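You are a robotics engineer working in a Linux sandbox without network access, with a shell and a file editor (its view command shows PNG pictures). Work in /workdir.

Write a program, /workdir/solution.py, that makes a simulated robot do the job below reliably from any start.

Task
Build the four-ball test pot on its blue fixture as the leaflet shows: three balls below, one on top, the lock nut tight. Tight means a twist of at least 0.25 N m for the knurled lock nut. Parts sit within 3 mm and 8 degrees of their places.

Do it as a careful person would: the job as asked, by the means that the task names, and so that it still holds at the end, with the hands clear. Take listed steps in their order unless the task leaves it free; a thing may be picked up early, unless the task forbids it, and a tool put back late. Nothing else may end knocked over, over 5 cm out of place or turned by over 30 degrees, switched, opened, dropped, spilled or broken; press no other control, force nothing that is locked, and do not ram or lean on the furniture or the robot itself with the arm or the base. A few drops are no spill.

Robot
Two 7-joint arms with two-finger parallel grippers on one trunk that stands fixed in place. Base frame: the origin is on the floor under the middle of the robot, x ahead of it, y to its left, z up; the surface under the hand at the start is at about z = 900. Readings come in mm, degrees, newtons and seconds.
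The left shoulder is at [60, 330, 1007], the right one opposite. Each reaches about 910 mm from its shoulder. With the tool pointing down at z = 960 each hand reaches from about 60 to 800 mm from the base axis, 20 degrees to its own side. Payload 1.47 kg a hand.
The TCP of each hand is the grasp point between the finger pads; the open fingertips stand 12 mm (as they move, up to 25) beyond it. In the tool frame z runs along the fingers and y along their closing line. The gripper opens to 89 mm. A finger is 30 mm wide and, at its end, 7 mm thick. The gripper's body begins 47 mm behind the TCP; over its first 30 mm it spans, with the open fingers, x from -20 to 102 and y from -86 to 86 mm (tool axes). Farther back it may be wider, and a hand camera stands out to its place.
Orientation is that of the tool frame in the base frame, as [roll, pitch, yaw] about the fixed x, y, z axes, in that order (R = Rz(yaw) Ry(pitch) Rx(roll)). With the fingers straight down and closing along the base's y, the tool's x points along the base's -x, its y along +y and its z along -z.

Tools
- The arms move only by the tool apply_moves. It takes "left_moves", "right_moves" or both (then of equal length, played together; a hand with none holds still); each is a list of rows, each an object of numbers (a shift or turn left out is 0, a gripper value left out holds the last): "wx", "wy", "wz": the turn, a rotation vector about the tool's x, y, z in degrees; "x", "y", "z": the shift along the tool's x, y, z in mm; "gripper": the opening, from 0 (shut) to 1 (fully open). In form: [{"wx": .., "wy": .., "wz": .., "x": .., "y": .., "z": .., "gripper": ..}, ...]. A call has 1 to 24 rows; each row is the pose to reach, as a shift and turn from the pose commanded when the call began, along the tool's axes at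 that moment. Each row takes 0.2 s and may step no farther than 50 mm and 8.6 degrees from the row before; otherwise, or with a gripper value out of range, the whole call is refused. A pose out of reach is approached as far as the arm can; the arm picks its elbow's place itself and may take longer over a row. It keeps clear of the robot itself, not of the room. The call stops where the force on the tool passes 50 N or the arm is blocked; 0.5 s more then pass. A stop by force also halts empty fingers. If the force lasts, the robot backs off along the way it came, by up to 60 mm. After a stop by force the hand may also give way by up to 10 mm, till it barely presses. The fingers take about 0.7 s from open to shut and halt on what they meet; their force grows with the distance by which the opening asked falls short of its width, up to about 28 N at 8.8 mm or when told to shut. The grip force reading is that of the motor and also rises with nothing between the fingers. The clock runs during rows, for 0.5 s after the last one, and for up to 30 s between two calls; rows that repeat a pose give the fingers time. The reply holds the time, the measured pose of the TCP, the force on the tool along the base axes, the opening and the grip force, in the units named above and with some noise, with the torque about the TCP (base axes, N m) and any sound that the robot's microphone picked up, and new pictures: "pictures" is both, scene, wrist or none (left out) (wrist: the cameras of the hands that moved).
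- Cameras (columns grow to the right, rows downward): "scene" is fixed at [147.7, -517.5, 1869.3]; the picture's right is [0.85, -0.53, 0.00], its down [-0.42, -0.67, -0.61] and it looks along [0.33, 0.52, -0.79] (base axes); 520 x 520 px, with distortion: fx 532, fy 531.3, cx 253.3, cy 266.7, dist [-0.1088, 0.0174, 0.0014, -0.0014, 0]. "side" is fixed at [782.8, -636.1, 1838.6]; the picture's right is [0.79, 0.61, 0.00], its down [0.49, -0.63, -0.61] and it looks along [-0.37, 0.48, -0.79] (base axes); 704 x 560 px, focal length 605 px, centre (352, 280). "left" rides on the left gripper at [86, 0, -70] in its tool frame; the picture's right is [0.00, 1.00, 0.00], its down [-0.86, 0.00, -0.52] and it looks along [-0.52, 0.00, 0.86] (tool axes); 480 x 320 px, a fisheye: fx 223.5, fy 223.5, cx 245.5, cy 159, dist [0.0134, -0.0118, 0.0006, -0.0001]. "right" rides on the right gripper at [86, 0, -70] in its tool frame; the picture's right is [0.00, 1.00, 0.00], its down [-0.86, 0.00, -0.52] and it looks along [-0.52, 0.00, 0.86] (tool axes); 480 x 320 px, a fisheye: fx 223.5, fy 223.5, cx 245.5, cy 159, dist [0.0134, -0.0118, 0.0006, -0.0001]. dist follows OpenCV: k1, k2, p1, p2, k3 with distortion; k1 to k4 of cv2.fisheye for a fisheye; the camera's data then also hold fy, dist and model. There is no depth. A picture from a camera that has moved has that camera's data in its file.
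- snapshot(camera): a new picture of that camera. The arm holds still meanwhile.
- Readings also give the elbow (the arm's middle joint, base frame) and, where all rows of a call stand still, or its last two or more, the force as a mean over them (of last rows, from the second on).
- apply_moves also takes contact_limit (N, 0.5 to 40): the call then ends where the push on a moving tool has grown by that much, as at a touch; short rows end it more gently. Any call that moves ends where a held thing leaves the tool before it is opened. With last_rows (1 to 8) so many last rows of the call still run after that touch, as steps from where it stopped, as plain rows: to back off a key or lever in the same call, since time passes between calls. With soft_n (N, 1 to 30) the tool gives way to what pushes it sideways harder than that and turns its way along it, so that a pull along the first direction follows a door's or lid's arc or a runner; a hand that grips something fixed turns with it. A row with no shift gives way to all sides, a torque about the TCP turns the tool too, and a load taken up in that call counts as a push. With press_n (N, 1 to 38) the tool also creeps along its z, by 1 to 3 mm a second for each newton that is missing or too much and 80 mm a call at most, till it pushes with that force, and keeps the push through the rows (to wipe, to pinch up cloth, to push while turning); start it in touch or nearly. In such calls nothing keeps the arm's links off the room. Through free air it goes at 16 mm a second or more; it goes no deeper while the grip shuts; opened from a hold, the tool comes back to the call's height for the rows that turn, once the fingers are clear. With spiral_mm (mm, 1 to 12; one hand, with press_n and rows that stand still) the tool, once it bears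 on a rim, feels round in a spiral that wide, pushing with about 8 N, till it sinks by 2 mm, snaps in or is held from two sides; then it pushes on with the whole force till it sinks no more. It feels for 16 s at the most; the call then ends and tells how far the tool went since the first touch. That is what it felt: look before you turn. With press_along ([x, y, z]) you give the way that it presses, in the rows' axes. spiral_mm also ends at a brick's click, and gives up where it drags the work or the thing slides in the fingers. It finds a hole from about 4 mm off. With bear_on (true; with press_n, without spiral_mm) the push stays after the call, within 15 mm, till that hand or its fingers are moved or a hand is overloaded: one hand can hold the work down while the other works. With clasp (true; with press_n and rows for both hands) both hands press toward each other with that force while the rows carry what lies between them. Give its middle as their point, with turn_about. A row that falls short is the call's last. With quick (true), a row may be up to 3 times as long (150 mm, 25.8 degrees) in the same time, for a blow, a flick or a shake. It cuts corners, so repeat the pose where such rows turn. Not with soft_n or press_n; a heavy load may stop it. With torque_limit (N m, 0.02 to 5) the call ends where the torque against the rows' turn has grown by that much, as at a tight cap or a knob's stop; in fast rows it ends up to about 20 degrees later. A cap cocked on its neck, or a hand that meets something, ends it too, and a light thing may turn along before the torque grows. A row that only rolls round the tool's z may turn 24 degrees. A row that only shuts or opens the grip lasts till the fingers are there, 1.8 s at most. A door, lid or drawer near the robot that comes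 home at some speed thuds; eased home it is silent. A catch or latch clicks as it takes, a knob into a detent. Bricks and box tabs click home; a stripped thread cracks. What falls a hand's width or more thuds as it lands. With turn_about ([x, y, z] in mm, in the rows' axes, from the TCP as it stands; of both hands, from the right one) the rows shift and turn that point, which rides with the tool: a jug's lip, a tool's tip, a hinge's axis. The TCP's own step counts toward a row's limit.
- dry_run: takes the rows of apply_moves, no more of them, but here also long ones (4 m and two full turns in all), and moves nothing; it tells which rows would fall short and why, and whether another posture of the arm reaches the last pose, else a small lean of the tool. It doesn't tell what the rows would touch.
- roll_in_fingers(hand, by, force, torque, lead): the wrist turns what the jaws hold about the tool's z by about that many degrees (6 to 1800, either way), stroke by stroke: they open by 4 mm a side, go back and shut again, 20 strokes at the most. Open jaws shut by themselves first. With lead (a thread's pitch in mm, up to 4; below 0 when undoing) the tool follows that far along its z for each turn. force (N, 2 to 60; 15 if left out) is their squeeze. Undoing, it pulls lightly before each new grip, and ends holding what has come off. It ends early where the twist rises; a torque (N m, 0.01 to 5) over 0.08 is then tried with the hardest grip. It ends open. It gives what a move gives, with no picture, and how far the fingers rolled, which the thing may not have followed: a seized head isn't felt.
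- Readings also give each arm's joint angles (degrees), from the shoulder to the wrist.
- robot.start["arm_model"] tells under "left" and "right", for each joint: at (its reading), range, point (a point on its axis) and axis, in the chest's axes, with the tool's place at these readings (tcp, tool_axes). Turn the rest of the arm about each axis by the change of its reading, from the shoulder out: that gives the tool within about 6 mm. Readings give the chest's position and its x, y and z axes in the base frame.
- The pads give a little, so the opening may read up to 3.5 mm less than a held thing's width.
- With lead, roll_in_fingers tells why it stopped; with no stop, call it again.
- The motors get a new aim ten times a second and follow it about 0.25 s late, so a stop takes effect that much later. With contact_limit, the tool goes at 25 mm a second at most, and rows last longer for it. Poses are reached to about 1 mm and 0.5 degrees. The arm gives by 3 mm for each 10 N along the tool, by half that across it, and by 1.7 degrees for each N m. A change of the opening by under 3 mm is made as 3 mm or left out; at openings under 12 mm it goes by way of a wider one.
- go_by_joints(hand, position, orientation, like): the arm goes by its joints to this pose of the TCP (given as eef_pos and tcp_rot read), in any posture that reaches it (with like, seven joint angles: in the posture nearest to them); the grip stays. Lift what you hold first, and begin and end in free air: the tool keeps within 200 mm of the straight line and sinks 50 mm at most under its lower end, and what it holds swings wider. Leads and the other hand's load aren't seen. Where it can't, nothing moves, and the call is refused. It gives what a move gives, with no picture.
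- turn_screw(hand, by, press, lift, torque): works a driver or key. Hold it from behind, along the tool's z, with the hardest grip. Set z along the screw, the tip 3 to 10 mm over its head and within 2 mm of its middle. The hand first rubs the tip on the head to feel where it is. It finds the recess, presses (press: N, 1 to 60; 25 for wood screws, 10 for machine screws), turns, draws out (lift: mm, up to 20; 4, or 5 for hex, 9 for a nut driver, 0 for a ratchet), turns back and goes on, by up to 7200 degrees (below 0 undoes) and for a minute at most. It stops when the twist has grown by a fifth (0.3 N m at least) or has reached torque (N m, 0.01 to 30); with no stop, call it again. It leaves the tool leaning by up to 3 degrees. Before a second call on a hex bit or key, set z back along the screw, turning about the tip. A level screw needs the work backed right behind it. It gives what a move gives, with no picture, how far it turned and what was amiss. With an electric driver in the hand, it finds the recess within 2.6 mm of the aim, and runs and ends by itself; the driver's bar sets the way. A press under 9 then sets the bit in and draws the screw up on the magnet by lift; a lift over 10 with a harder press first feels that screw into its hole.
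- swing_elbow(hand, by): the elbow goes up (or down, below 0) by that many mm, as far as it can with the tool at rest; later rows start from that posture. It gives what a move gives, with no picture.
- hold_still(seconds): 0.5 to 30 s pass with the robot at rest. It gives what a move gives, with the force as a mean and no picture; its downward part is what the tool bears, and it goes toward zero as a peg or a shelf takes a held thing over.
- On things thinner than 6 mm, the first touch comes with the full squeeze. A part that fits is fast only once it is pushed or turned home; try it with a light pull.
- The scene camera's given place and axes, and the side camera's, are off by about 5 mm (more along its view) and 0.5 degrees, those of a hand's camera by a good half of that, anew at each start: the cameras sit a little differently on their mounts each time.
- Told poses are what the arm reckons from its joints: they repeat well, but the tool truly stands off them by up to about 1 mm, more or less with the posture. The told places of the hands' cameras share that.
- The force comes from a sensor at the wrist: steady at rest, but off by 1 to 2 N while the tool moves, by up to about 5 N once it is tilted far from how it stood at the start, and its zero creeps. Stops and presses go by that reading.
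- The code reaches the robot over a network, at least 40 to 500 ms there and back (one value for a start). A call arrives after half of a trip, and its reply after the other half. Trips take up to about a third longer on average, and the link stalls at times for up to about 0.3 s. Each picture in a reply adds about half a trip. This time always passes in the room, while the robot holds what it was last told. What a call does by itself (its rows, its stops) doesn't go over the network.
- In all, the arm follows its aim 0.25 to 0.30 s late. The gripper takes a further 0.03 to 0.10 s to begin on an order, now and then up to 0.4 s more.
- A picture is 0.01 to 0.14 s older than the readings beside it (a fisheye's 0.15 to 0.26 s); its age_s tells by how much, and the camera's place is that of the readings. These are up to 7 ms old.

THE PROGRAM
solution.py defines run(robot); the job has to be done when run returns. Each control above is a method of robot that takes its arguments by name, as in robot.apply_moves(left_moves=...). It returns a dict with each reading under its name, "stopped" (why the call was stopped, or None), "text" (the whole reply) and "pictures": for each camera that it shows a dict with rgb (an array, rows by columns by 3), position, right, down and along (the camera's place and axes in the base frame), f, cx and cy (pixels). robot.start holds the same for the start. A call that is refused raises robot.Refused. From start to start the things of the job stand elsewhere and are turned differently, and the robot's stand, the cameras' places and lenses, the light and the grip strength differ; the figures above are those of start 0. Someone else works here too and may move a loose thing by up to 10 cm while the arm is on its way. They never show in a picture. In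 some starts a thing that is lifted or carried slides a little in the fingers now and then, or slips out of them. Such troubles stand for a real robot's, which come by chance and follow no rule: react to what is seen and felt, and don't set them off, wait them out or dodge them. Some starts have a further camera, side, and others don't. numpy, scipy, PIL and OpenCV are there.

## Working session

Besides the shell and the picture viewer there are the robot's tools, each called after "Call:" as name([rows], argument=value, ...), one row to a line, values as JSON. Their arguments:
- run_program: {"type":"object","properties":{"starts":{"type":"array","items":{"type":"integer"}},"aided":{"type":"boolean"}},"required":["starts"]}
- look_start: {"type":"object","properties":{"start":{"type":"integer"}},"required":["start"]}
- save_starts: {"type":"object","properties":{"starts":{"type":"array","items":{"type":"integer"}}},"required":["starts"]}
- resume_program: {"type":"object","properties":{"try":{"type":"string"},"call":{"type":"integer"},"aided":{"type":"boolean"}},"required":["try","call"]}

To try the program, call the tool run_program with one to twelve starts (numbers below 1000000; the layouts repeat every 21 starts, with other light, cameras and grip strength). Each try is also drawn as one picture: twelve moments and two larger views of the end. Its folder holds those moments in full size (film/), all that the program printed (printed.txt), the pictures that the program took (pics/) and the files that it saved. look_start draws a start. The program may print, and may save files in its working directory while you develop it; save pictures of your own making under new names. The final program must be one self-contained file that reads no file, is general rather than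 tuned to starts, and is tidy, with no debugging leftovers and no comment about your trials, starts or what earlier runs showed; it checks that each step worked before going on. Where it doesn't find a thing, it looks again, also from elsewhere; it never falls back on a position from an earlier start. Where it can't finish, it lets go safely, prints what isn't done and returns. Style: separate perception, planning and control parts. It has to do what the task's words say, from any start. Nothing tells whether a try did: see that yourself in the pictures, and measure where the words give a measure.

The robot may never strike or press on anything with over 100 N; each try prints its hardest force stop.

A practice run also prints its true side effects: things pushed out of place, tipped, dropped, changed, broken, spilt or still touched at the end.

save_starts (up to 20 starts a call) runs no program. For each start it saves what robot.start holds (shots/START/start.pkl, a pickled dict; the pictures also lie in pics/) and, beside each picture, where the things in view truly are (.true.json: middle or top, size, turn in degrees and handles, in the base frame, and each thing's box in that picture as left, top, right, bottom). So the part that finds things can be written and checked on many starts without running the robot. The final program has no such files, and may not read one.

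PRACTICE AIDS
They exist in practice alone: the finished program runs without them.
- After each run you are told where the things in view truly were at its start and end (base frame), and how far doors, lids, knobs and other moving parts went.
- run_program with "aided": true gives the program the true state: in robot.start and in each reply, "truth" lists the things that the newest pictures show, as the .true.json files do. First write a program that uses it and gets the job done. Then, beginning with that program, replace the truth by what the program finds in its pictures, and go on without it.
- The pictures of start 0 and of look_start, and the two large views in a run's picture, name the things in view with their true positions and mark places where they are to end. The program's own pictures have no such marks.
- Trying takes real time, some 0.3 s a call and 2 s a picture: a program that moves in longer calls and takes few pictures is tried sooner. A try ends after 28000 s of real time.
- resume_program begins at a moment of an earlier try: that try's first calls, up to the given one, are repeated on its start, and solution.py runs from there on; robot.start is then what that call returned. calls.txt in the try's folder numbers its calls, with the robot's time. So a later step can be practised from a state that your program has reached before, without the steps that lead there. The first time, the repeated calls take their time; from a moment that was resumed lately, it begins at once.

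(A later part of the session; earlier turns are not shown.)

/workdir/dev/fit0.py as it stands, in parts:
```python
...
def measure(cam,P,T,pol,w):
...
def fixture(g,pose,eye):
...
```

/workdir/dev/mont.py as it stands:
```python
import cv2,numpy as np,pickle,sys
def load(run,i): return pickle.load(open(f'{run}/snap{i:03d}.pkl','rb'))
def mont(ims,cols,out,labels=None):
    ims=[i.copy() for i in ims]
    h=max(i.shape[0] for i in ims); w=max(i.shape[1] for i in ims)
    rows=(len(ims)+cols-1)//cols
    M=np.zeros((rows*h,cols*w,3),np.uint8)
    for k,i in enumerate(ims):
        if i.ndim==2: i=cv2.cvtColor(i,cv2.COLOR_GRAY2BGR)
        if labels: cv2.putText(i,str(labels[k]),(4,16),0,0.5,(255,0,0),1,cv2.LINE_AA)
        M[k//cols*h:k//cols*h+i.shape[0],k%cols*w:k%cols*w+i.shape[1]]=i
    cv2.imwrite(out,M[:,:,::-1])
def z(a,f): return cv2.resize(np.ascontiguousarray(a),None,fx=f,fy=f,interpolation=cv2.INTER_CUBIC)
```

View /workdir/v/a.png

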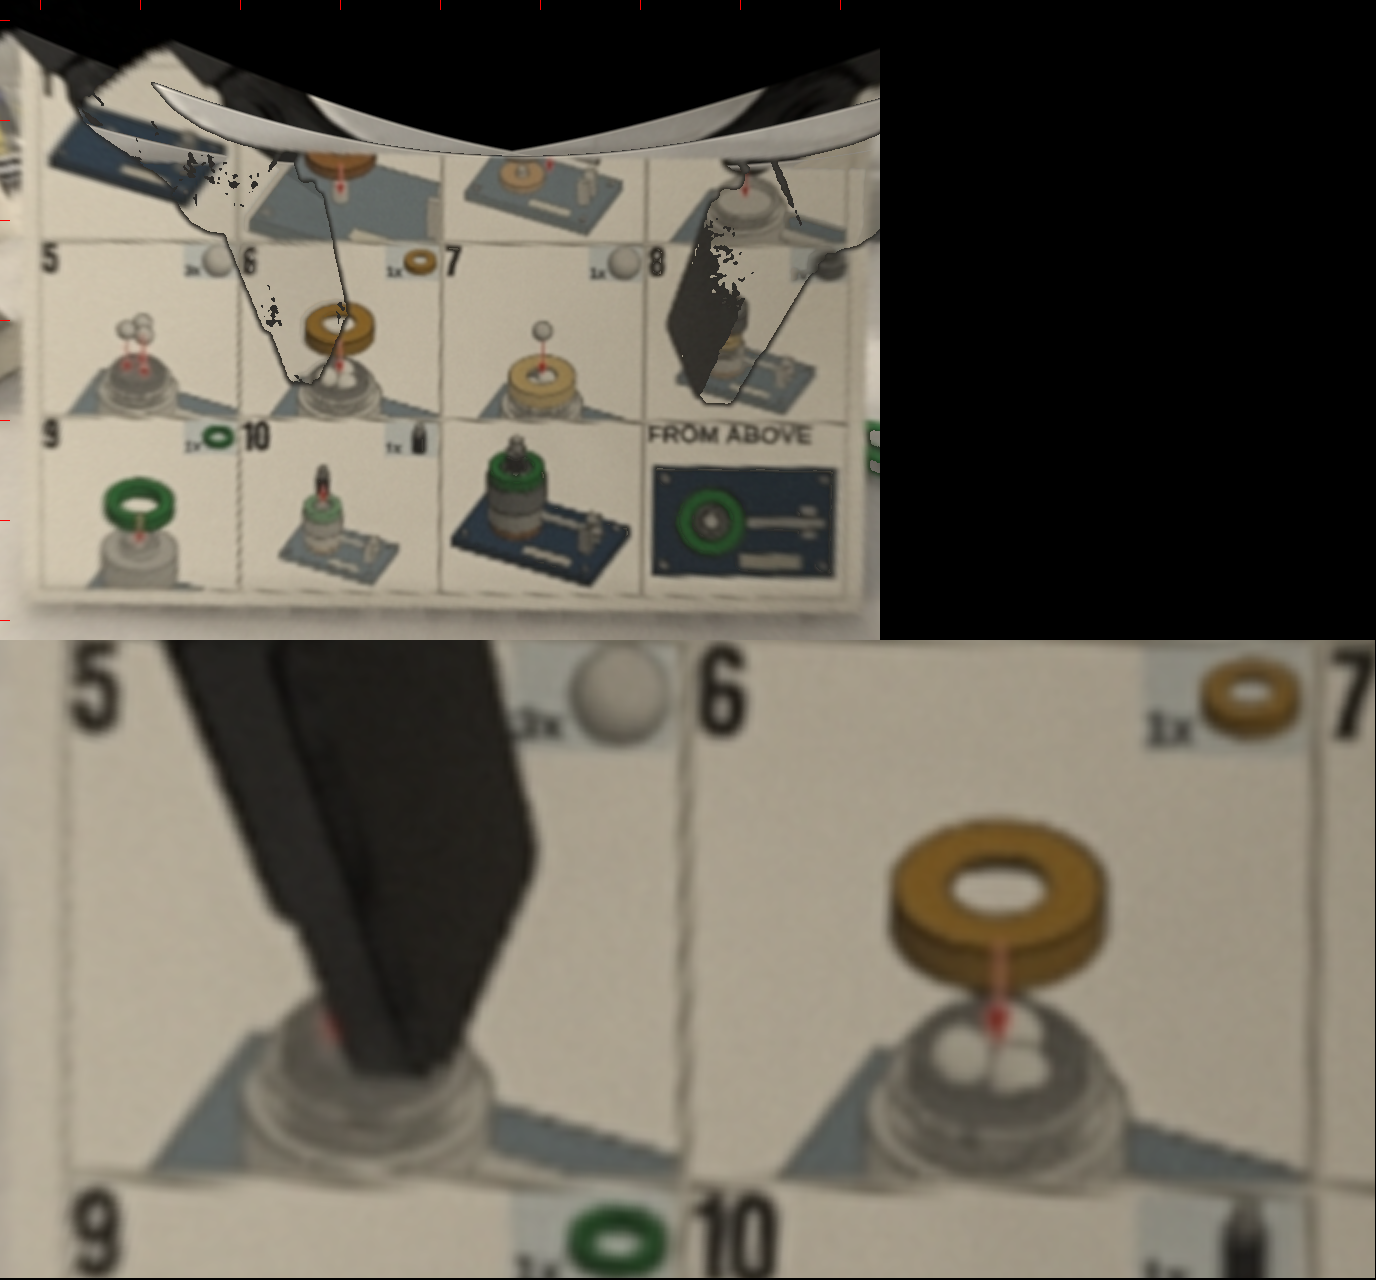

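```bash
mkdir -p /workdir/src; cd /workdir; cat > src/a_catalogue.py <<'E'
"""Builds the four-ball test pot on its blue fixture.

The file has five parts: the catalogue (shapes of the kit and of the hand), perception
(pictures to places), planning (places to hand poses), control (hand poses to robot calls)
and the job (the leaflet's steps, each one checked).  Units: mm, degrees, newtons.
"""
from dataclasses import dataclass, field, replace
from itertools import product

import cv2
import numpy as np
from scipy import ndimage
from scipy.optimize import least_squares
from scipy.spatial.transform import Rotation

# ======================================================================================
# Catalogue
# ======================================================================================

HANDS = ("left", "right")
TABLE_Z = 900.0
WORK_AREA = ((200.0, -620.0), (1000.0, 620.0))


@dataclass(frozen=True)
class Kind:
    """A part of the kit.  Its frame has the origin in the middle of its foot and z up."""
    name: str
    outline: tuple          # (radius, height) round its section, foot first, then outside, then bore
    faces: tuple = ()       # (colour, inner radius, outer radius, height) of faces seen from above
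    rims: tuple = ()        # (radius, height) of the edges that mark it from above

    @property
    def radius(self):
        return max(r for r, _ in self.outline)

    @property
    def height(self):
        return max(z for _, z in self.outline)


BALL_R = 6.35
DISC = Kind("thrust disc", ((25, 0), (25, 8.5), (6.7, 8.5), (6.7, 0)),
            (("warm", 9, 23, 9),), ((25, 8), (6.8, 8)))
POT = Kind("ball pot", ((27, 0), (27, 21.6), (22.5, 22), (22.5, 31.6), (18.6, 31.6), (18.6, 26), (0, 26)),
           (("plain", 0, 25, 28),), ((27, 21), (22.5, 31), (18.6, 31), (18.6, 26)))
CUP = Kind("ball cup", ((18, 0), (18, 11.5), (14, 11.5), (14, 3), (0, 3)),
           (("black", 0, 16, 8),), ((18, 8),))
RING = Kind("clamp ring", ((22, 0), (22, 10.7), (9.5, 10.7), (14, 0)),
            (("warm", 11.5, 20, 11),), ((22, 10), (9.5, 10.5)))
NUT = Kind("lock nut", ((29, 0), (29, 25.5), (14.5, 26), (14.5, 35.5), (10.6, 35.5), (10.6, 20), (23, 20), (23, 0)),
           (("plain", 17, 27, 26), ("shade", 0, 8, 32)), ((29, 25), (14.5, 35), (10.6, 35)))
COLLAR = Kind("splash collar", ((27, 0), (27, 11.6), (15, 11.6), (15, 0)),
              (("green", 17, 25, 12),), ((27, 11), (15, 11)))
CHUCK = Kind("ball chuck", ((10, 0), (10, 33.6), (6, 34), (6, 45.7), (0, 45.7)),
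             (("black", 0, 7, 8), ("black", 0, 7, 20)), ((10, 33), (6, 45.5)))
BALL = Kind("test ball", ((BALL_R, 0), (BALL_R, 2 * BALL_R), (0, 2 * BALL_R)))
TURNED_PARTS = (COLLAR, DISC, RING, CUP, CHUCK, NUT, POT)

HANDLE_R, HANDLE_Z, HANDLE_END = 4.0, 13.0, 92.0

# The fixture's frame has its origin on the table under the pin and x toward the two posts.
PLATE = (-47.3, 99.4, -44.4, 44.4)
PLATE_H = 11.6
LABEL = (22.8, 73.6, -38.15, -25.55)
SCREWS, SCREW_R, SCREW_H = tuple(product((-38.55, 90.1), (-35.2, 35.2))), 4.45, 1.4
PIN_R, PIN_H = 6.05, 14.5
POSTS, POSTS_H = (73.0, 89.0, -15.0, 15.0), 46.0
BOARD, BOARD_H = (-75.0, 75.0, -22.0, 22.0), 16.0

# The leaflet's frame has its origin in the middle of its lower edge and y away from the reader.
LEAFLET_WIDTH, LEAFLET_LENGTH, LEAFLET_FOOT, LEAFLET_LEAN = 420.0, 304.0, 193.0, 30.0
LEAFLET_MARKS = (("green", -150, 52, 12), ("green", 38, 70, 8), ("green", 135, 43, 13), ("warm", -50, 140, 10),
                 ("blue", 58, 26, 10), ("blue", 175, 57, 8), ("blue", 115, 25, 7), ("blue", -165, 230, 12),
                 ("paper", -100, 50, 12), ("paper", -5, 45, 8), ("paper", 80, 68, 10), ("paper", -185, 60, 10))

CAMERA_AT = np.array([86.0, 0.0, -70.0])    # in the tool frame
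CAMERA_LEAN = 31.1
FULL_GAP = 89.0
FINGER_HALF_WIDTH = 15.0


def fingertip(gap):
    """How far the fingertips stand beyond the TCP: they swing on links 55 mm long."""
    return float(np.sqrt(55.0 ** 2 - ((gap - 18.0) / 2) ** 2) - 30.0)


def hand_boxes(gap):
    """The hand as boxes (x0, x1, y0, y1, z0, z1) in the tool frame; the fingers come first."""
    tip, inner = fingertip(gap), gap / 2
    finger = ((-15, 15, inner, inner + 7.5, tip - 16, tip), (-16, 16, inner, inner + 12, tip - 50, tip - 16),
              (-10, 10, inner, inner + 22, tip - 62, tip - 38), (-10, 10, max(inner - 20, 0), inner + 42, -75, tip - 56))
    boxes = [box for x0, x1, y0, y1, z0, z1 in finger for box in ((x0, x1, y0, y1, z0, z1), (x0, x1, -y1, -y0, z0, z1))]
    return boxes + [(-24, 24, -52, 52, -70, -47), (-38, 38, -55, 55, -160, -70), (-64, -30, -25, 25, -115, -65),
                    (68, 104, -18, 18, -95, -55), (38, 70, -8, 8, -130, -80), (-48, 48, -48, 48, -290, -160)]


def wrap(angle):
    return (angle + 180.0) % 360.0 - 180.0


def heading(vector):
    return float(np.degrees(np.arctan2(vector[1], vector[0])))


def toward(angle):
    """Level unit vector(s) for an angle about z."""
    angle = np.radians(angle)
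    return np.stack([np.cos(angle), np.sin(angle), 0 * angle], -1)


def turn_z(angle):
    return Rotation.from_euler("z", angle, degrees=True).as_matrix()


def corners(box):
    return np.array(list(product(box[0:2], box[2:4], box[4:6])), float)


@dataclass
class Frame:
    """A place and an orientation in the base frame."""
    at: np.ndarray
    axes: np.ndarray = field(default_factory=lambda: np.eye(3))

    @classmethod
    def level(cls, x, y, z=TABLE_Z, yaw=0.0):
        return cls(np.array([x, y, z], float), turn_z(yaw))

    @property
    def yaw(self):
        return heading(self.axes[:, 0])

    @property
    def tilt(self):
        return float(np.degrees(np.arccos(np.clip(self.axes[2, 2], -1, 1))))

    def place(self, points):
        return np.asarray(points, float) @ self.axes.T + self.at

    def local(self, points):
        return (np.asarray(points, float) - self.at) @ self.axes

    def carry(self, inner):
        return Frame(self.place(inner.at), self.axes @ inner.axes)

    def inverse(self):
        return Frame(-self.at @ self.axes, self.axes.T)

    def shifted(self, shift):
        return Frame(self.at + np.asarray(shift, float), self.axes)

    def raised(self, height):
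        return self.shifted((0, 0, height))

    def distance(self, other):
        return float(np.linalg.norm(self.at[:2] - other.at[:2]))

E
cat > src/b_camera.py <<'E'

# ======================================================================================
# Perception: pictures
# ======================================================================================

class View:
    """One picture of a hand camera, with its geometry and its colours measured against the table's."""

    def __init__(self, picture, hand, tool, gap, mount):
        self.hand, self.tool, self.gap, self.mount = hand, tool, gap, mount
        self.rgb = picture["rgb"].astype(np.float32)
        axes = np.array([picture["right"], picture["down"], picture["along"]]).T
        self.told = Frame(np.array(picture["position"], float), Rotation.from_matrix(axes).as_matrix())
        self.focal = np.array([picture["f"], picture.get("fy", picture["f"])])
        self.centre = np.array([picture["cx"], picture["cy"]])
        self.dist = np.array(picture["dist"], float)
        rows, cols = np.indices(self.rgb.shape[:2])
        self.pixels = np.stack([cols, rows], -1).astype(np.float32)
        self.clear = np.linalg.norm((self.pixels - self.centre) / self.focal, axis=-1) < 1.02
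        self.clear[:3], self.clear[-3:], self.clear[:, :3], self.clear[:, -3:] = False, False, False, False
        self.hide_hand()
        self._measure_colours()

    @property
    def camera(self):
        """The camera's frame: the told one, put right by the mount error (shift, turn) found so far."""
        turn = Rotation.from_rotvec(self.mount[3:], degrees=True).as_matrix()
        return self.told.carry(Frame(self.mount[:3], turn))

    def _stretch(self, angle):
        square, k = angle * angle, self.dist
        return 1 + square * (k[0] + square * (k[1] + square * (k[2] + square * k[3])))

    def project(self, points):
        local = self.camera.local(points)
        off_axis = np.hypot(local[..., 0], local[..., 1]) + 1e-9
        angle = np.minimum(np.arctan2(off_axis, local[..., 2]), 1.5)
        return self.centre + self.focal * local[..., :2] * (angle * self._stretch(angle) / off_axis)[..., None]

    def rays(self, pixels):
        flat = (np.asarray(pixels, float) - self.centre) / self.focal
        angle = bent = np.linalg.norm(flat, axis=-1) + 1e-9
        for _ in range(4):
            angle = bent / self._stretch(angle)
        local = np.concatenate([flat * (np.sin(angle) / bent)[..., None], np.cos(angle)[..., None]], -1)
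        return local @ self.camera.axes.T

    def on_level(self, pixels, z):
        """Where the rays through these pixels meet the level z."""
        rays, eye = self.rays(pixels), self.camera.at
        return eye + rays * ((z - eye[2]) / np.minimum(rays[..., 2], -1e-3))[..., None]

    def scale(self, points):
        """Pixels per mm at these points."""
        return self.focal[0] / np.linalg.norm(points - self.camera.at, axis=-1)

    @staticmethod
    def sample(image, pixels):
        """Bilinear samples of an image at pixels of any array shape; zero outside."""
        shape = pixels.shape[:-1]
        flat = pixels.reshape(-1, 2).astype(np.float32)
        padded = np.concatenate([flat, np.zeros((1024 - len(flat) % 1024, 2), np.float32)]).reshape(-1, 1024, 2)
        values = cv2.remap(image.astype(np.float32, copy=False), padded, None, cv2.INTER_LINEAR)
        return values.reshape(-1, *image.shape[2:])[:len(flat)].reshape(shape + image.shape[2:])

    def sees(self, points):
        return self.sample(self.clear, self.project(points)) > 0.99

    def hide(self, points, margin=2):
        """Masks out what the convex body with these corners covers."""
        share = np.linspace(0, 1, 12)[:, None, None, None]
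        skin = (points[None, :, None] * share + points[None, None] * (1 - share)).reshape(-1, 3)
        rays = self.camera.local(skin)
        skin = skin[rays[:, 2] > 0.2 * np.linalg.norm(rays, axis=1)]
        if len(skin) > 2:
            cover = np.zeros(self.clear.shape, np.uint8)
            cv2.fillConvexPoly(cover, cv2.convexHull(np.round(self.project(skin)).astype(np.int32)), 1)
            self.clear &= cv2.dilate(cover, np.ones((2 * margin + 1,) * 2, np.uint8)) == 0

    def hide_hand(self):
        for box in hand_boxes(self.gap)[:8]:
            self.hide(self.tool.place(corners(box)), 2 if self.mount.any() else 8)
        self.clear[-22:] = False

    def _measure_colours(self):
        logs = np.log(cv2.GaussianBlur(self.rgb, (0, 0), 0.7) + 8)
        light = logs.mean(-1)
        table = self.clear & (light > np.percentile(light[self.clear], 40))
        logs -= np.median(logs[table], axis=0)
        red, green, blue = np.moveaxis(logs, -1, 0)
        self.light = logs.mean(-1)
        self.warmth, self.greenness = red - blue, green - (red + blue) / 2
        rough = self.rgb - cv2.GaussianBlur(self.rgb, (0, 0), 1.5)
        self.grain = float(np.median(np.abs(rough[table])))
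        self.exposure = float(np.median(self.rgb[table]))

E
cat > dev/lib.py <<'E'
import sys,glob,pickle,time,json
sys.path.insert(0,'/workdir/dev')
from mont import mont,load,z as zoom
import numpy as np
np.set_printoptions(suppress=True,linewidth=200,precision=2)
for _f in sorted(glob.glob('/workdir/src/*.py')): exec(compile(open(_f).read(),_f,'exec'))
def oldview(d,mount=None):
    return View(d,d['cam'],Frame(np.array(d['tcp']),Rotation.from_euler('xyz',d['rot'],degrees=True).as_matrix()),d['gap'],np.zeros(6) if mount is None else mount)
def runviews(r,mounts=None):
    mounts=mounts or {h:np.zeros(6) for h in HANDS}
    D=[pickle.load(open(f,'rb')) for f in sorted(glob.glob(r+'/snap*.pkl'))]
    return [oldview(d,mounts[d['cam']]) for d in D if d['cam'] in HANDS],D
E
python3 - <<'E'
exec(open('/workdir/dev/lib.py').read())
corr=np.load('dev/corrL0.npy')
ims=[]
for r,i,m in (('runs/005_start0',2,corr),('runs/005_start0',40,np.zeros(6))):
    d=load(r,i); t=time.time(); v=oldview(d,m); print(time.time()-t,v.grain,v.exposure)
    a=zoom(np.clip(255*(v.rgb/255)**0.6,0,255).astype(np.uint8),3).copy()
    cs,_=cv2.findContours(cv2.resize(v.clear.astype(np.uint8),None,fx=3,fy=3,interpolation=0),cv2.RETR_LIST,cv2.CHAIN_APPROX_NONE); cv2.drawContours(a,cs,-1,(255,0,0),1)
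    for b in hand_boxes(v.gap)[:2]:
        for p in v.project(v.tool.place(corners(b))): cv2.circle(a,tuple(((p+.5)*3).astype(int)),2,(0,255,0),-1)
    ims.append(a[480:])
mont(ims,1,'v/a.png')
for s in range(6):
    V,D=runviews(f'runs/007_start{s}'); T={}
    for d in D:
        for t in d['truth']: T[t['name']]=t
    for n,r,zz in (('bronze thrust disc',15,909),('brass clamp ring',16,911),('green splash collar',21,912),('black ball cup',8,908),('knurled lock nut',22,926),('ball board',14,910)):
        P=np.array([*T[n]['centre'][:2],zz])+r*toward(np.arange(0,360,30)); o=[]
        for v in V:
            if v.sees(P).all(): o.append([np.median(v.sample(f,v.project(P))) for f in (v.light,v.warmth,v.greenness)])
        if s in (0,3,4): print(s,n[-6:],len(o),np.min(o,0),np.median(o,0),np.max(o,0))
    B=T['ball board']['centre']; P=np.array([B[0]+100,B[1]+200,912])+20*toward(np.arange(0,360,30))
    o=[[np.median(v.sample(f,v.project(P))) for f in (v.light,v.warmth,v.greenness)] for v in V if v.sees(P).all()]
    print(s,'fixture',len(o),np.min(o,0),np.median(o,0),np.max(o,0),[(round(v.grain,1),round(v.exposure)) for v in (V[3],V[8])])
E
```

```text
0.05723285675048828 0.646820068359375 154.0
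0.033591270446777344 0.764678955078125 138.0
0 t disc 5 [-1.03  0.84  0.11] [-0.83  0.92  0.14] [-0.15  1.    0.16]
0 p ring 6 [-0.85  0.51  0.13] [-0.75  1.03  0.3 ] [-0.39  1.18  0.36]
0 collar 4 [-1.19 -0.28  0.01] [-0.94 -0.24  0.59] [-0.12  0.01  0.6 ]
0 ll cup 7 [-2.14 -0.14 -0.02] [-1.45 -0.08 -0.01] [-0.67 -0.03 -0.  ]
0 ck nut 8 [-0.8  -0.11 -0.01] [-0.61 -0.07 -0.  ] [-0.17 -0.02  0.  ]
0  board 7 [-0.99 -0.26 -0.  ] [-0.84 -0.22  0.01] [-0.42 -0.06  0.01]
0 fixture 9 [-1.05 -0.49 -0.01] [-0.72 -0.41 -0.  ] [-0.51 -0.15  0.01] [(0.6, 147), (0.8, 148)]
1 fixture 8 [-1.06 -0.49 -0.01] [-0.81 -0.45  0.  ] [-0.45 -0.17  0.01] [(1.5, 143), (1.3, 145)]
2 fixture 9 [-1.08 -0.5  -0.01] [-0.85 -0.48  0.  ] [-0.32 -0.19  0.01] [(1.5, 176), (0.6, 178)]
3 t disc 6 [-0.89  0.8   0.12] [-0.66  0.94  0.13] [0.01 0.99 0.17]
3 p ring 7 [-0.83  0.4   0.17] [-0.77  1.04  0.29] [0.36 1.17 0.34]
3 collar 5 [-0.84 -0.21  0.32] [-0.8  -0.17  0.51] [-0.39 -0.06  0.52]
3 ll cup 9 [-2.05 -0.13 -0.03] [-1.63 -0.1  -0.02] [-1.28 -0.07 -0.01]
3 ck nut 4 [-0.71 -0.06 -0.01] [-0.59 -0.06 -0.  ] [-0.1  -0.04  0.  ]
3  board 6 [-0.97 -0.25 -0.01] [-0.88 -0.22 -0.  ] [-0.73 -0.17  0.01]
3 fixture 9 [-1.11 -0.47 -0.01] [-0.85 -0.44 -0.  ] [-0.53 -0.2   0.01] [(0.5, 157), (1.3, 149)]
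4 t disc 9 [-1.03  0.2   0.11] [-0.77  0.98  0.15] [0.32 1.02 0.17]
4 p ring 5 [-0.92  0.97  0.27] [-0.8   1.05  0.3 ] [-0.47  1.14  0.34]
4 collar 4 [-0.9  -0.24  0.46] [-0.83 -0.17  0.53] [-0.71 -0.11  0.63]
4 ll cup 10 [-1.98 -0.15 -0.02] [-1.67 -0.09 -0.01] [-0.99  0.02 -0.  ]
4 ck nut 7 [-0.83 -0.08 -0.01] [-0.63 -0.07 -0.  ] [ 0.26 -0.01  0.01]
4  board 5 [-1.06 -0.25  0.  ] [-0.83 -0.2   0.01] [-0.7  -0.17  0.01]
4 fixture 6 [-1.02 -0.49 -0.01] [-0.88 -0.47  0.01] [-0.23 -0.09  0.01] [(0.5, 163), (0.9, 160)]
5 fixture 7 [-1.05 -0.46 -0.01] [-0.88 -0.44 -0.  ] [-0.27 -0.11  0.01] [(0.7, 142), (1.5, 150)]
```

View /workdir/v/a.png

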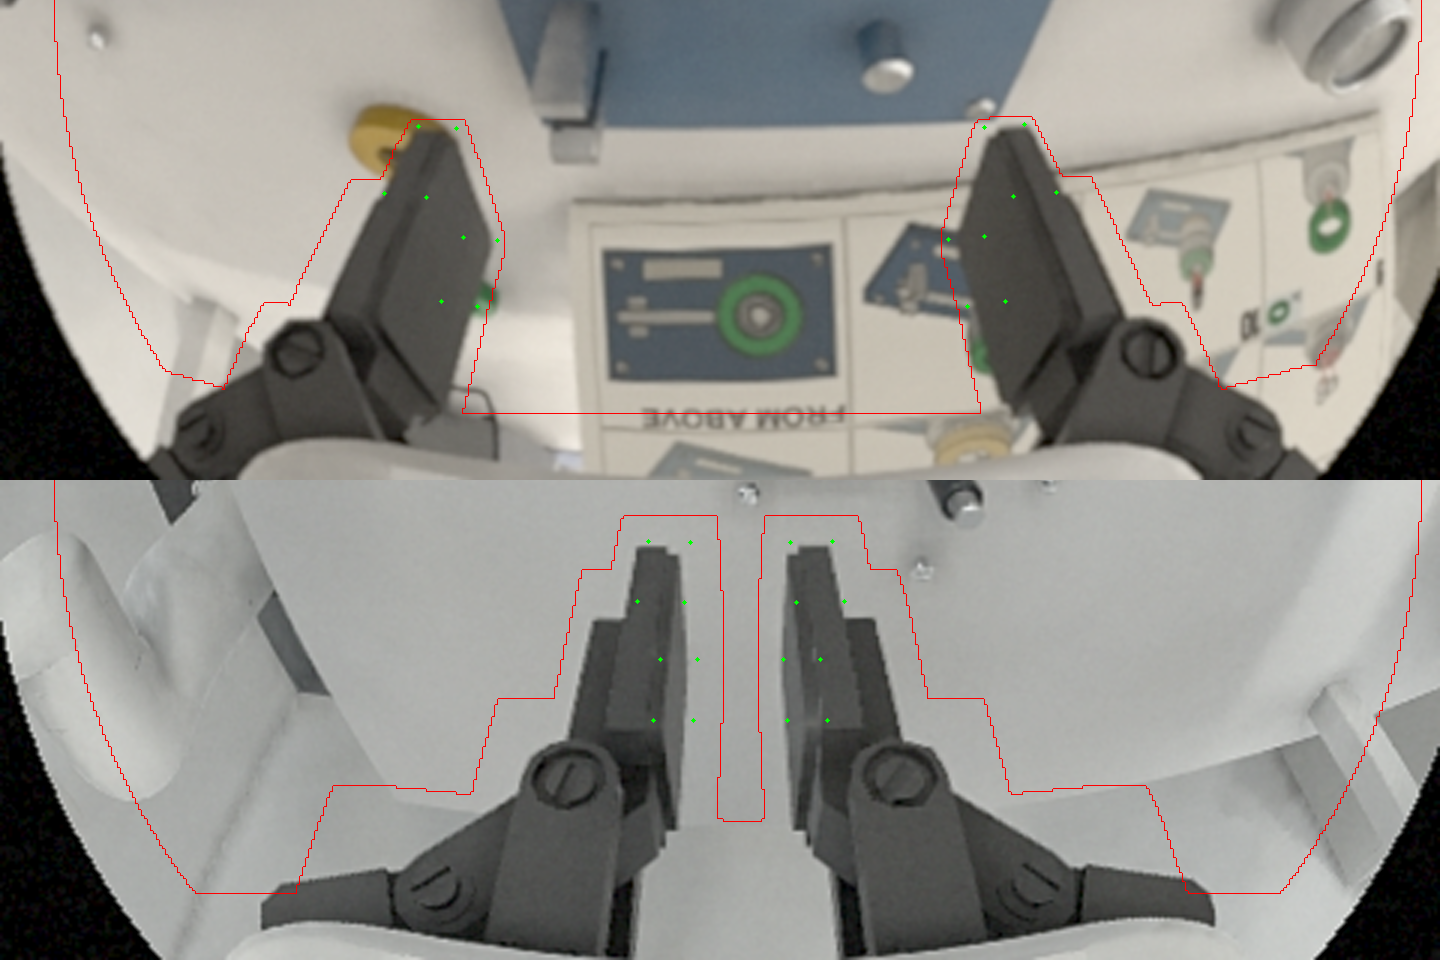

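```bash
cd /workdir; cat >> src/b_camera.py <<'E'
    def colour(self, name):
        """How much each pixel, from 0 to 1, has this colour."""
        light, warmth, greenness = self.light, self.warmth, self.greenness
        neutral = lambda: ramp(np.abs(warmth), 0.3, 0.15) * ramp(np.abs(greenness), 0.15, 0.07)
        return {
            "green": lambda: ramp(greenness - 0.35 * np.maximum(warmth, 0), 0.1, 0.3),
            "warm": lambda: ramp(warmth, 0.25, 0.6),
            "bronze": lambda: ramp(warmth, 0.25, 0.6) * (0.5 + 0.5 * ramp(greenness - 0.22 * warmth, 0.04, -0.04)),
            "brass": lambda: ramp(warmth, 0.25, 0.6) * (0.5 + 0.5 * ramp(greenness - 0.22 * warmth, -0.04, 0.04)),
            "blue": lambda: ramp(warmth, -0.2, -0.36) * ramp(greenness, 0.2, 0.1),
            "slate": lambda: ramp(light, -0.3, -0.6) * ramp(warmth, -0.08, -0.16) * ramp(warmth, -0.42, -0.3),
            "black": lambda: ramp(light, -0.8, -1.25) * ramp(np.abs(warmth), 0.35, 0.22),
            "shade": lambda: ramp(light, -0.6, -1.1),
            "plain": lambda: neutral() * ramp(light, -1.3, -0.95),
            "paper": lambda: neutral() * ramp(light, -0.8, -0.5),
        }[name]()


def ramp(values, zero, one):
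    return np.clip((values - zero) / (one - zero), 0, 1)

E
sed -i 's/(("warm", 9, 23, 9),)/(("bronze", 9, 23, 9),)/; s/(("warm", 11.5, 20, 11),)/(("brass", 11.5, 20, 11),)/' src/a_catalogue.py
cat > src/c_search.py <<'E'

# ======================================================================================
# Perception: searching the table
# ======================================================================================

class Chart:
    """A level grid on which several views vote; only what stands at the asked height adds up."""

    def __init__(self, views, low, high, step):
        self.views, self.low, self.step = views, np.array(low, float), step
        self.shape = tuple(int(np.ceil((b - a) / step / 4)) * 4 for a, b in zip(low, high))
        self._levels, self._maps = {}, {}

    @classmethod
    def around(cls, views, at, reach, step=0.8):
        return cls(views, np.array(at[:2]) - reach, np.array(at[:2]) + reach, step)

    def xy(self, index):
        return self.low + np.asarray(index, float) * self.step

    def _level(self, z):
        """For each view: its pixel under each cell, and how much its vote counts there."""
        if z not in self._levels:
            rough = np.moveaxis(np.indices((self.shape[0] // 4 + 2, self.shape[1] // 4 + 2)), 0, -1) * 4 - 2.5
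            points = np.dstack([self.xy(rough), np.full(rough.shape[:2], z)])
            grow = lambda a: cv2.resize(a.astype(np.float32), None, fx=4, fy=4)[4:-4, 4:-4]
            layers = []
            for view in self.views:
                pixels, scale = grow(view.project(points)), view.scale(points)
                steep = (view.camera.at[2] - z) * scale / view.focal[0]
                seen = cv2.remap(view.clear.astype(np.float32), pixels, None, cv2.INTER_LINEAR) > 0.99
                if seen.any():
                    layers.append((view, pixels, seen * grow(scale ** 2 * np.maximum(steep, 0) ** 2)))
            self._levels = {z: layers}
        return self._levels[z]

    def vote(self, name, z, measure):
        """The weighted mean over the views of measure(view, pixels)."""
        z = float(round(z))
        if (name, z) not in self._maps:
            total, weights = np.zeros(self.shape + (1,), np.float32), np.full(self.shape, 0.02, np.float32)
            for view, pixels, weight in self._level(z):
                total = total + np.atleast_3d(measure(view, pixels)) * weight[..., None]
                weights += weight
            self._maps[name, z] = np.squeeze(total / weights[..., None])
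        return self._maps[name, z]

    def colour(self, name, z):
        return self.vote(name, z, lambda view, pixels: cv2.remap(view.colour(name), pixels, None, cv2.INTER_LINEAR))

    def _edge_field(self, view, pixels):
        """Thin edges as doubled-angle vectors, of length near 1 however strong the edge is."""
        image = cv2.GaussianBlur(cv2.remap(view.rgb, pixels, None, cv2.INTER_LINEAR), (0, 0), 0.7)
        along_x, along_y = (cv2.Sobel(image, -1, *order, scale=1 / (8 * self.step)) for order in ((0, 1), (1, 0)))
        xx, yy, xy = (cv2.transform(a * b, np.full((1, 3), 1 / 3))
                      for a, b in ((along_x, along_x), (along_y, along_y), (along_x, along_y)))
        span = 2 * int(round(1.5 / self.step)) + 1
        strongest = cv2.dilate(xx + yy, np.ones((span, span), np.uint8)) + (0.025 * view.exposure) ** 2
        return np.dstack([xx - yy, 2 * xy]) / strongest[..., None]

    def _offsets(self, reach):
        half = int(np.ceil(reach / self.step)) + 1
        return (np.indices((2 * half + 1,) * 2) - half) * self.step

    def rim(self, radius, z):
        """How much of a level circle of this size shows round each cell."""
        edges = self.vote("edges", z, self._edge_field)
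        x, y = self._offsets(radius + 2)
        band = np.exp(-0.5 * ((np.hypot(x, y) - radius) / 0.7) ** 2)
        angle = 2 * np.arctan2(y, x)
        return sum(cv2.filter2D(edges[..., i], -1, band * wave / band.sum(), borderType=cv2.BORDER_CONSTANT)
                   for i, wave in enumerate((np.cos(angle), np.sin(angle))))

    def patch(self, votes, inside, reach):
        """The mean of the votes over a shape, given as inside(x, y), round each cell."""
        kernel = inside(*self._offsets(reach)).astype(np.float32)
        return cv2.filter2D(votes, -1, kernel / kernel.sum(), borderType=cv2.BORDER_CONSTANT)

    def band(self, votes, inner, outer):
        return self.patch(votes, lambda x, y: (np.hypot(x, y) >= inner) & (np.hypot(x, y) <= outer), outer)

    def peaks(self, score, count, apart):
        """The best few places, as (score, x, y)."""
        score, found = score.copy(), []
        for _ in range(count):
            index = np.unravel_index(np.argmax(score), score.shape)
            found.append((float(score[index]), *self.xy(index)))
            cv2.circle(score, (int(index[1]), int(index[0])), int(apart / self.step), -1.0, -1)
        return found


def in_box(box, yaw, grow=0.0):
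    """inside(x, y) for a rectangle (x0, x1, y0, y1) turned by yaw."""
    cos, sin, _ = toward(yaw)

    def inside(x, y):
        u, v = cos * x + sin * y, cos * y - sin * x
        return (u >= box[0] - grow) & (u <= box[1] + grow) & (v >= box[2] - grow) & (v <= box[3] + grow)
    return inside


def best_turned(chart, score_at, yaws):
    """The best (score, frame) of score_at(yaw), a map over the chart."""
    score, x, y, yaw = max((*chart.peaks(score_at(yaw), 1, 1)[0], yaw) for yaw in yaws)
    return score, Frame.level(x, y, TABLE_Z, yaw)


def search_slab(chart, box, colour, z, mark=None):
    """A flat slab of one colour; mark is a light patch on it that tells its ends apart."""
    votes, paper, reach = chart.colour(colour, z), chart.colour("paper", z), np.abs(box).max() + 30

    def score_at(yaw):
        slab, margin = in_box(box, yaw), in_box(box, yaw, 10)
        score = chart.patch(votes, slab, reach) - chart.patch(votes, lambda x, y: margin(x, y) & ~slab(x, y), reach)
        return score * (0.6 + 0.4 * chart.patch(paper, in_box(mark, yaw), reach)) if mark else score

    _, rough = best_turned(chart, score_at, np.arange(-180, 180 if mark else 0, 12))
    return best_turned(chart, score_at, rough.yaw + np.arange(-8, 9, 2))


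def search_fixture(views):
    return search_slab(Chart(views, *WORK_AREA, 3.0), PLATE, "blue", TABLE_Z + PLATE_H, LABEL)


def search_board(views):
    return search_slab(Chart(views, *WORK_AREA, 3.0), BOARD, "slate", TABLE_Z + 10)


def leaflet_point(across, up):
    lean = np.radians(LEAFLET_LEAN)
    return np.array([across, up * np.sin(lean), up * np.cos(lean)])


def leaflet_corners():
    ends = (-LEAFLET_WIDTH / 2, LEAFLET_WIDTH / 2)
    return np.array([point for u in ends
                     for point in (leaflet_point(u, 0), leaflet_point(u, LEAFLET_LENGTH), (u, LEAFLET_FOOT, 0))])


def search_leaflet(views):
    """The stand with the leaflet, by the coloured drawings on its lower rows."""
    chart, marks = Chart(views, (400, -700), (1200, 700), 3.0), []
    for colour, across, up, radius in LEAFLET_MARKS:
        point = leaflet_point(across, up)
        votes = chart.band(chart.colour(colour, TABLE_Z + point[2]), 0, radius)
        marks.append((votes * (0.3 if colour == "paper" else 1), point))

    def score_at(yaw):
        moved = (ndimage.shift(votes, -np.round(turn_z(yaw) @ point / chart.step)[:2], order=0) for votes, point in marks)
        return sum(np.sqrt(np.maximum(votes, 0)) for votes in moved) / len(marks)

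    _, rough = best_turned(chart, score_at, np.arange(-150, -29, 5))
    return best_turned(chart, score_at, rough.yaw + np.arange(-4, 5))


def part_votes(chart, kind, base):
    """How well an upright part with its foot at the height base fits each cell."""
    rims = np.mean([np.maximum(chart.rim(r, base + z), 0) for r, z in kind.rims], axis=0)
    colours = np.mean([chart.band(chart.colour(colour, base + z), inner, outer)
                       for colour, inner, outer, z in kind.faces], axis=0)
    return rims * colours

E
cat > dev/t_search.py <<'E'
exec(open('/workdir/dev/lib.py').read())
NAMES={'disc':DISC,'pot':POT,'cup':CUP,'ring':RING,'nut':NUT,'collar':COLLAR,'chuck':CHUCK}
for r in sys.argv[1:]:
    V,D=runviews(r); T={}
    for d in D:
        for t in d['truth']:
            if t['name']!='leaflet' or t['centre'][1]<500: T[t['name'].split()[-1]]=t
    t0=time.time(); s,F=search_fixture(V); s2,B=search_board(V); s3,L=search_leaflet(V)
    print(r,'fix',round(s,2),F.at,round(F.yaw),'board',round(s2,2),B.at[:2]-T['board']['centre'][:2],round(B.yaw),'leaf',round(s3,2),L.place([0,96.5,0]),round(L.yaw),T.get('leaflet',{}).get('centre'),round(time.time()-t0,1))
    for v in V: v.hide(L.place(leaflet_corners()))
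    t0=time.time(); ch=Chart(V,*WORK_AREA,1.5); o=''
    for n,k in NAMES.items():
        P=ch.peaks(part_votes(ch,k,900),2,25); c=np.array(T[n]['centre'][:2])
        if n=='pot': c=c-32.5*toward(T[n]['yaw'])[:2]
        o+=f" {n} {P[0][0]:.2f}/{P[1][0]:.2f} e{np.linalg.norm(P[0][1:]-c):.0f};"
    print('  ',o,round(time.time()-t0,1))
E
python3 dev/t_search.py runs/007*
```

```text
runs/007_start0 fix 0.61 [590.  76. 900.] -90 board 0.78 [1. 4.] -90 leaf 0.58 [784.13 184.41 900.  ] -85 [783.0, 181.0, 1033.0] 1.9
    disc 0.35/0.13 e6; pot 0.27/0.15 e7; cup 0.41/0.14 e4; ring 0.35/0.11 e4; nut 0.28/0.14 e5; collar 0.30/0.03 e8; chuck 0.13/0.11 e268; 3.6
runs/007_start1 fix 0.62 [590.  22. 900.] -90 board 0.77 [  -4. -847.] -90 leaf 0.55 [913.37  88.05 900.  ] -87 [905.0, 88.0, 1033.0] 1.9
    disc 0.35/0.14 e3; pot 0.28/0.16 e4; cup 0.39/0.14 e3; ring 0.36/0.13 e4; nut 0.27/0.13 e6; collar 0.32/0.02 e4; chuck 0.20/0.14 e5; 3.4
runs/007_start2 fix 0.64 [590. -77. 900.] -90 board 0.79 [  -4. -849.] -90 leaf 0.55 [868.13 -60.41 900.  ] -95 [865.0, -57.0, 1033.0] 1.9
    disc 0.43/0.15 e1; pot 0.30/0.17 e1; cup 0.38/0.09 e4; ring 0.43/0.14 e2; nut 0.36/0.11 e2; collar 0.46/0.01 e2; chuck 0.18/0.17 e190; 3.4
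runs/007_start3 fix 0.59 [593. -77. 900.] -90 board 0.79 [  -1. -846.] -90 leaf 0.54 [880.49 -44.32 900.  ] -89 [876.0, -44.0, 1033.0] 1.9
    disc 0.38/0.16 e4; pot 0.30/0.17 e6; cup 0.43/0.09 e5; ring 0.43/0.13 e4; nut 0.31/0.10 e5; collar 0.34/0.02 e4; chuck 0.16/0.16 e5; 3.3
runs/007_start4 fix 0.6 [689. -80. 900.] -90 board 0.78 [  -8. -849.] -90 leaf 0.39 [798.78   5.24 900.  ] -97 [985.0, -130.0, 1033.0] 1.9
    disc 0.37/0.03 e4; pot 0.18/0.18 e355; cup 0.49/0.13 e2; ring 0.13/0.02 e330; nut 0.27/0.11 e2; collar 0.39/0.01 e5; chuck 0.13/0.12 e3; 3.5
runs/007_start5 fix 0.55 [641. -29. 900.] -90 board 0.76 [  -3. -851.] -90 leaf 0.54 [910.49 132.32 900.  ] -91 [909.0, 131.0, 1033.0] 1.8
    disc 0.41/0.18 e3; pot 0.27/0.17 e5; cup 0.47/0.12 e2; ring 0.52/0.13 e2; nut 0.29/0.10 e2; collar 0.22/0.02 e2; chuck 0.21/0.15 e231; 3.5
```

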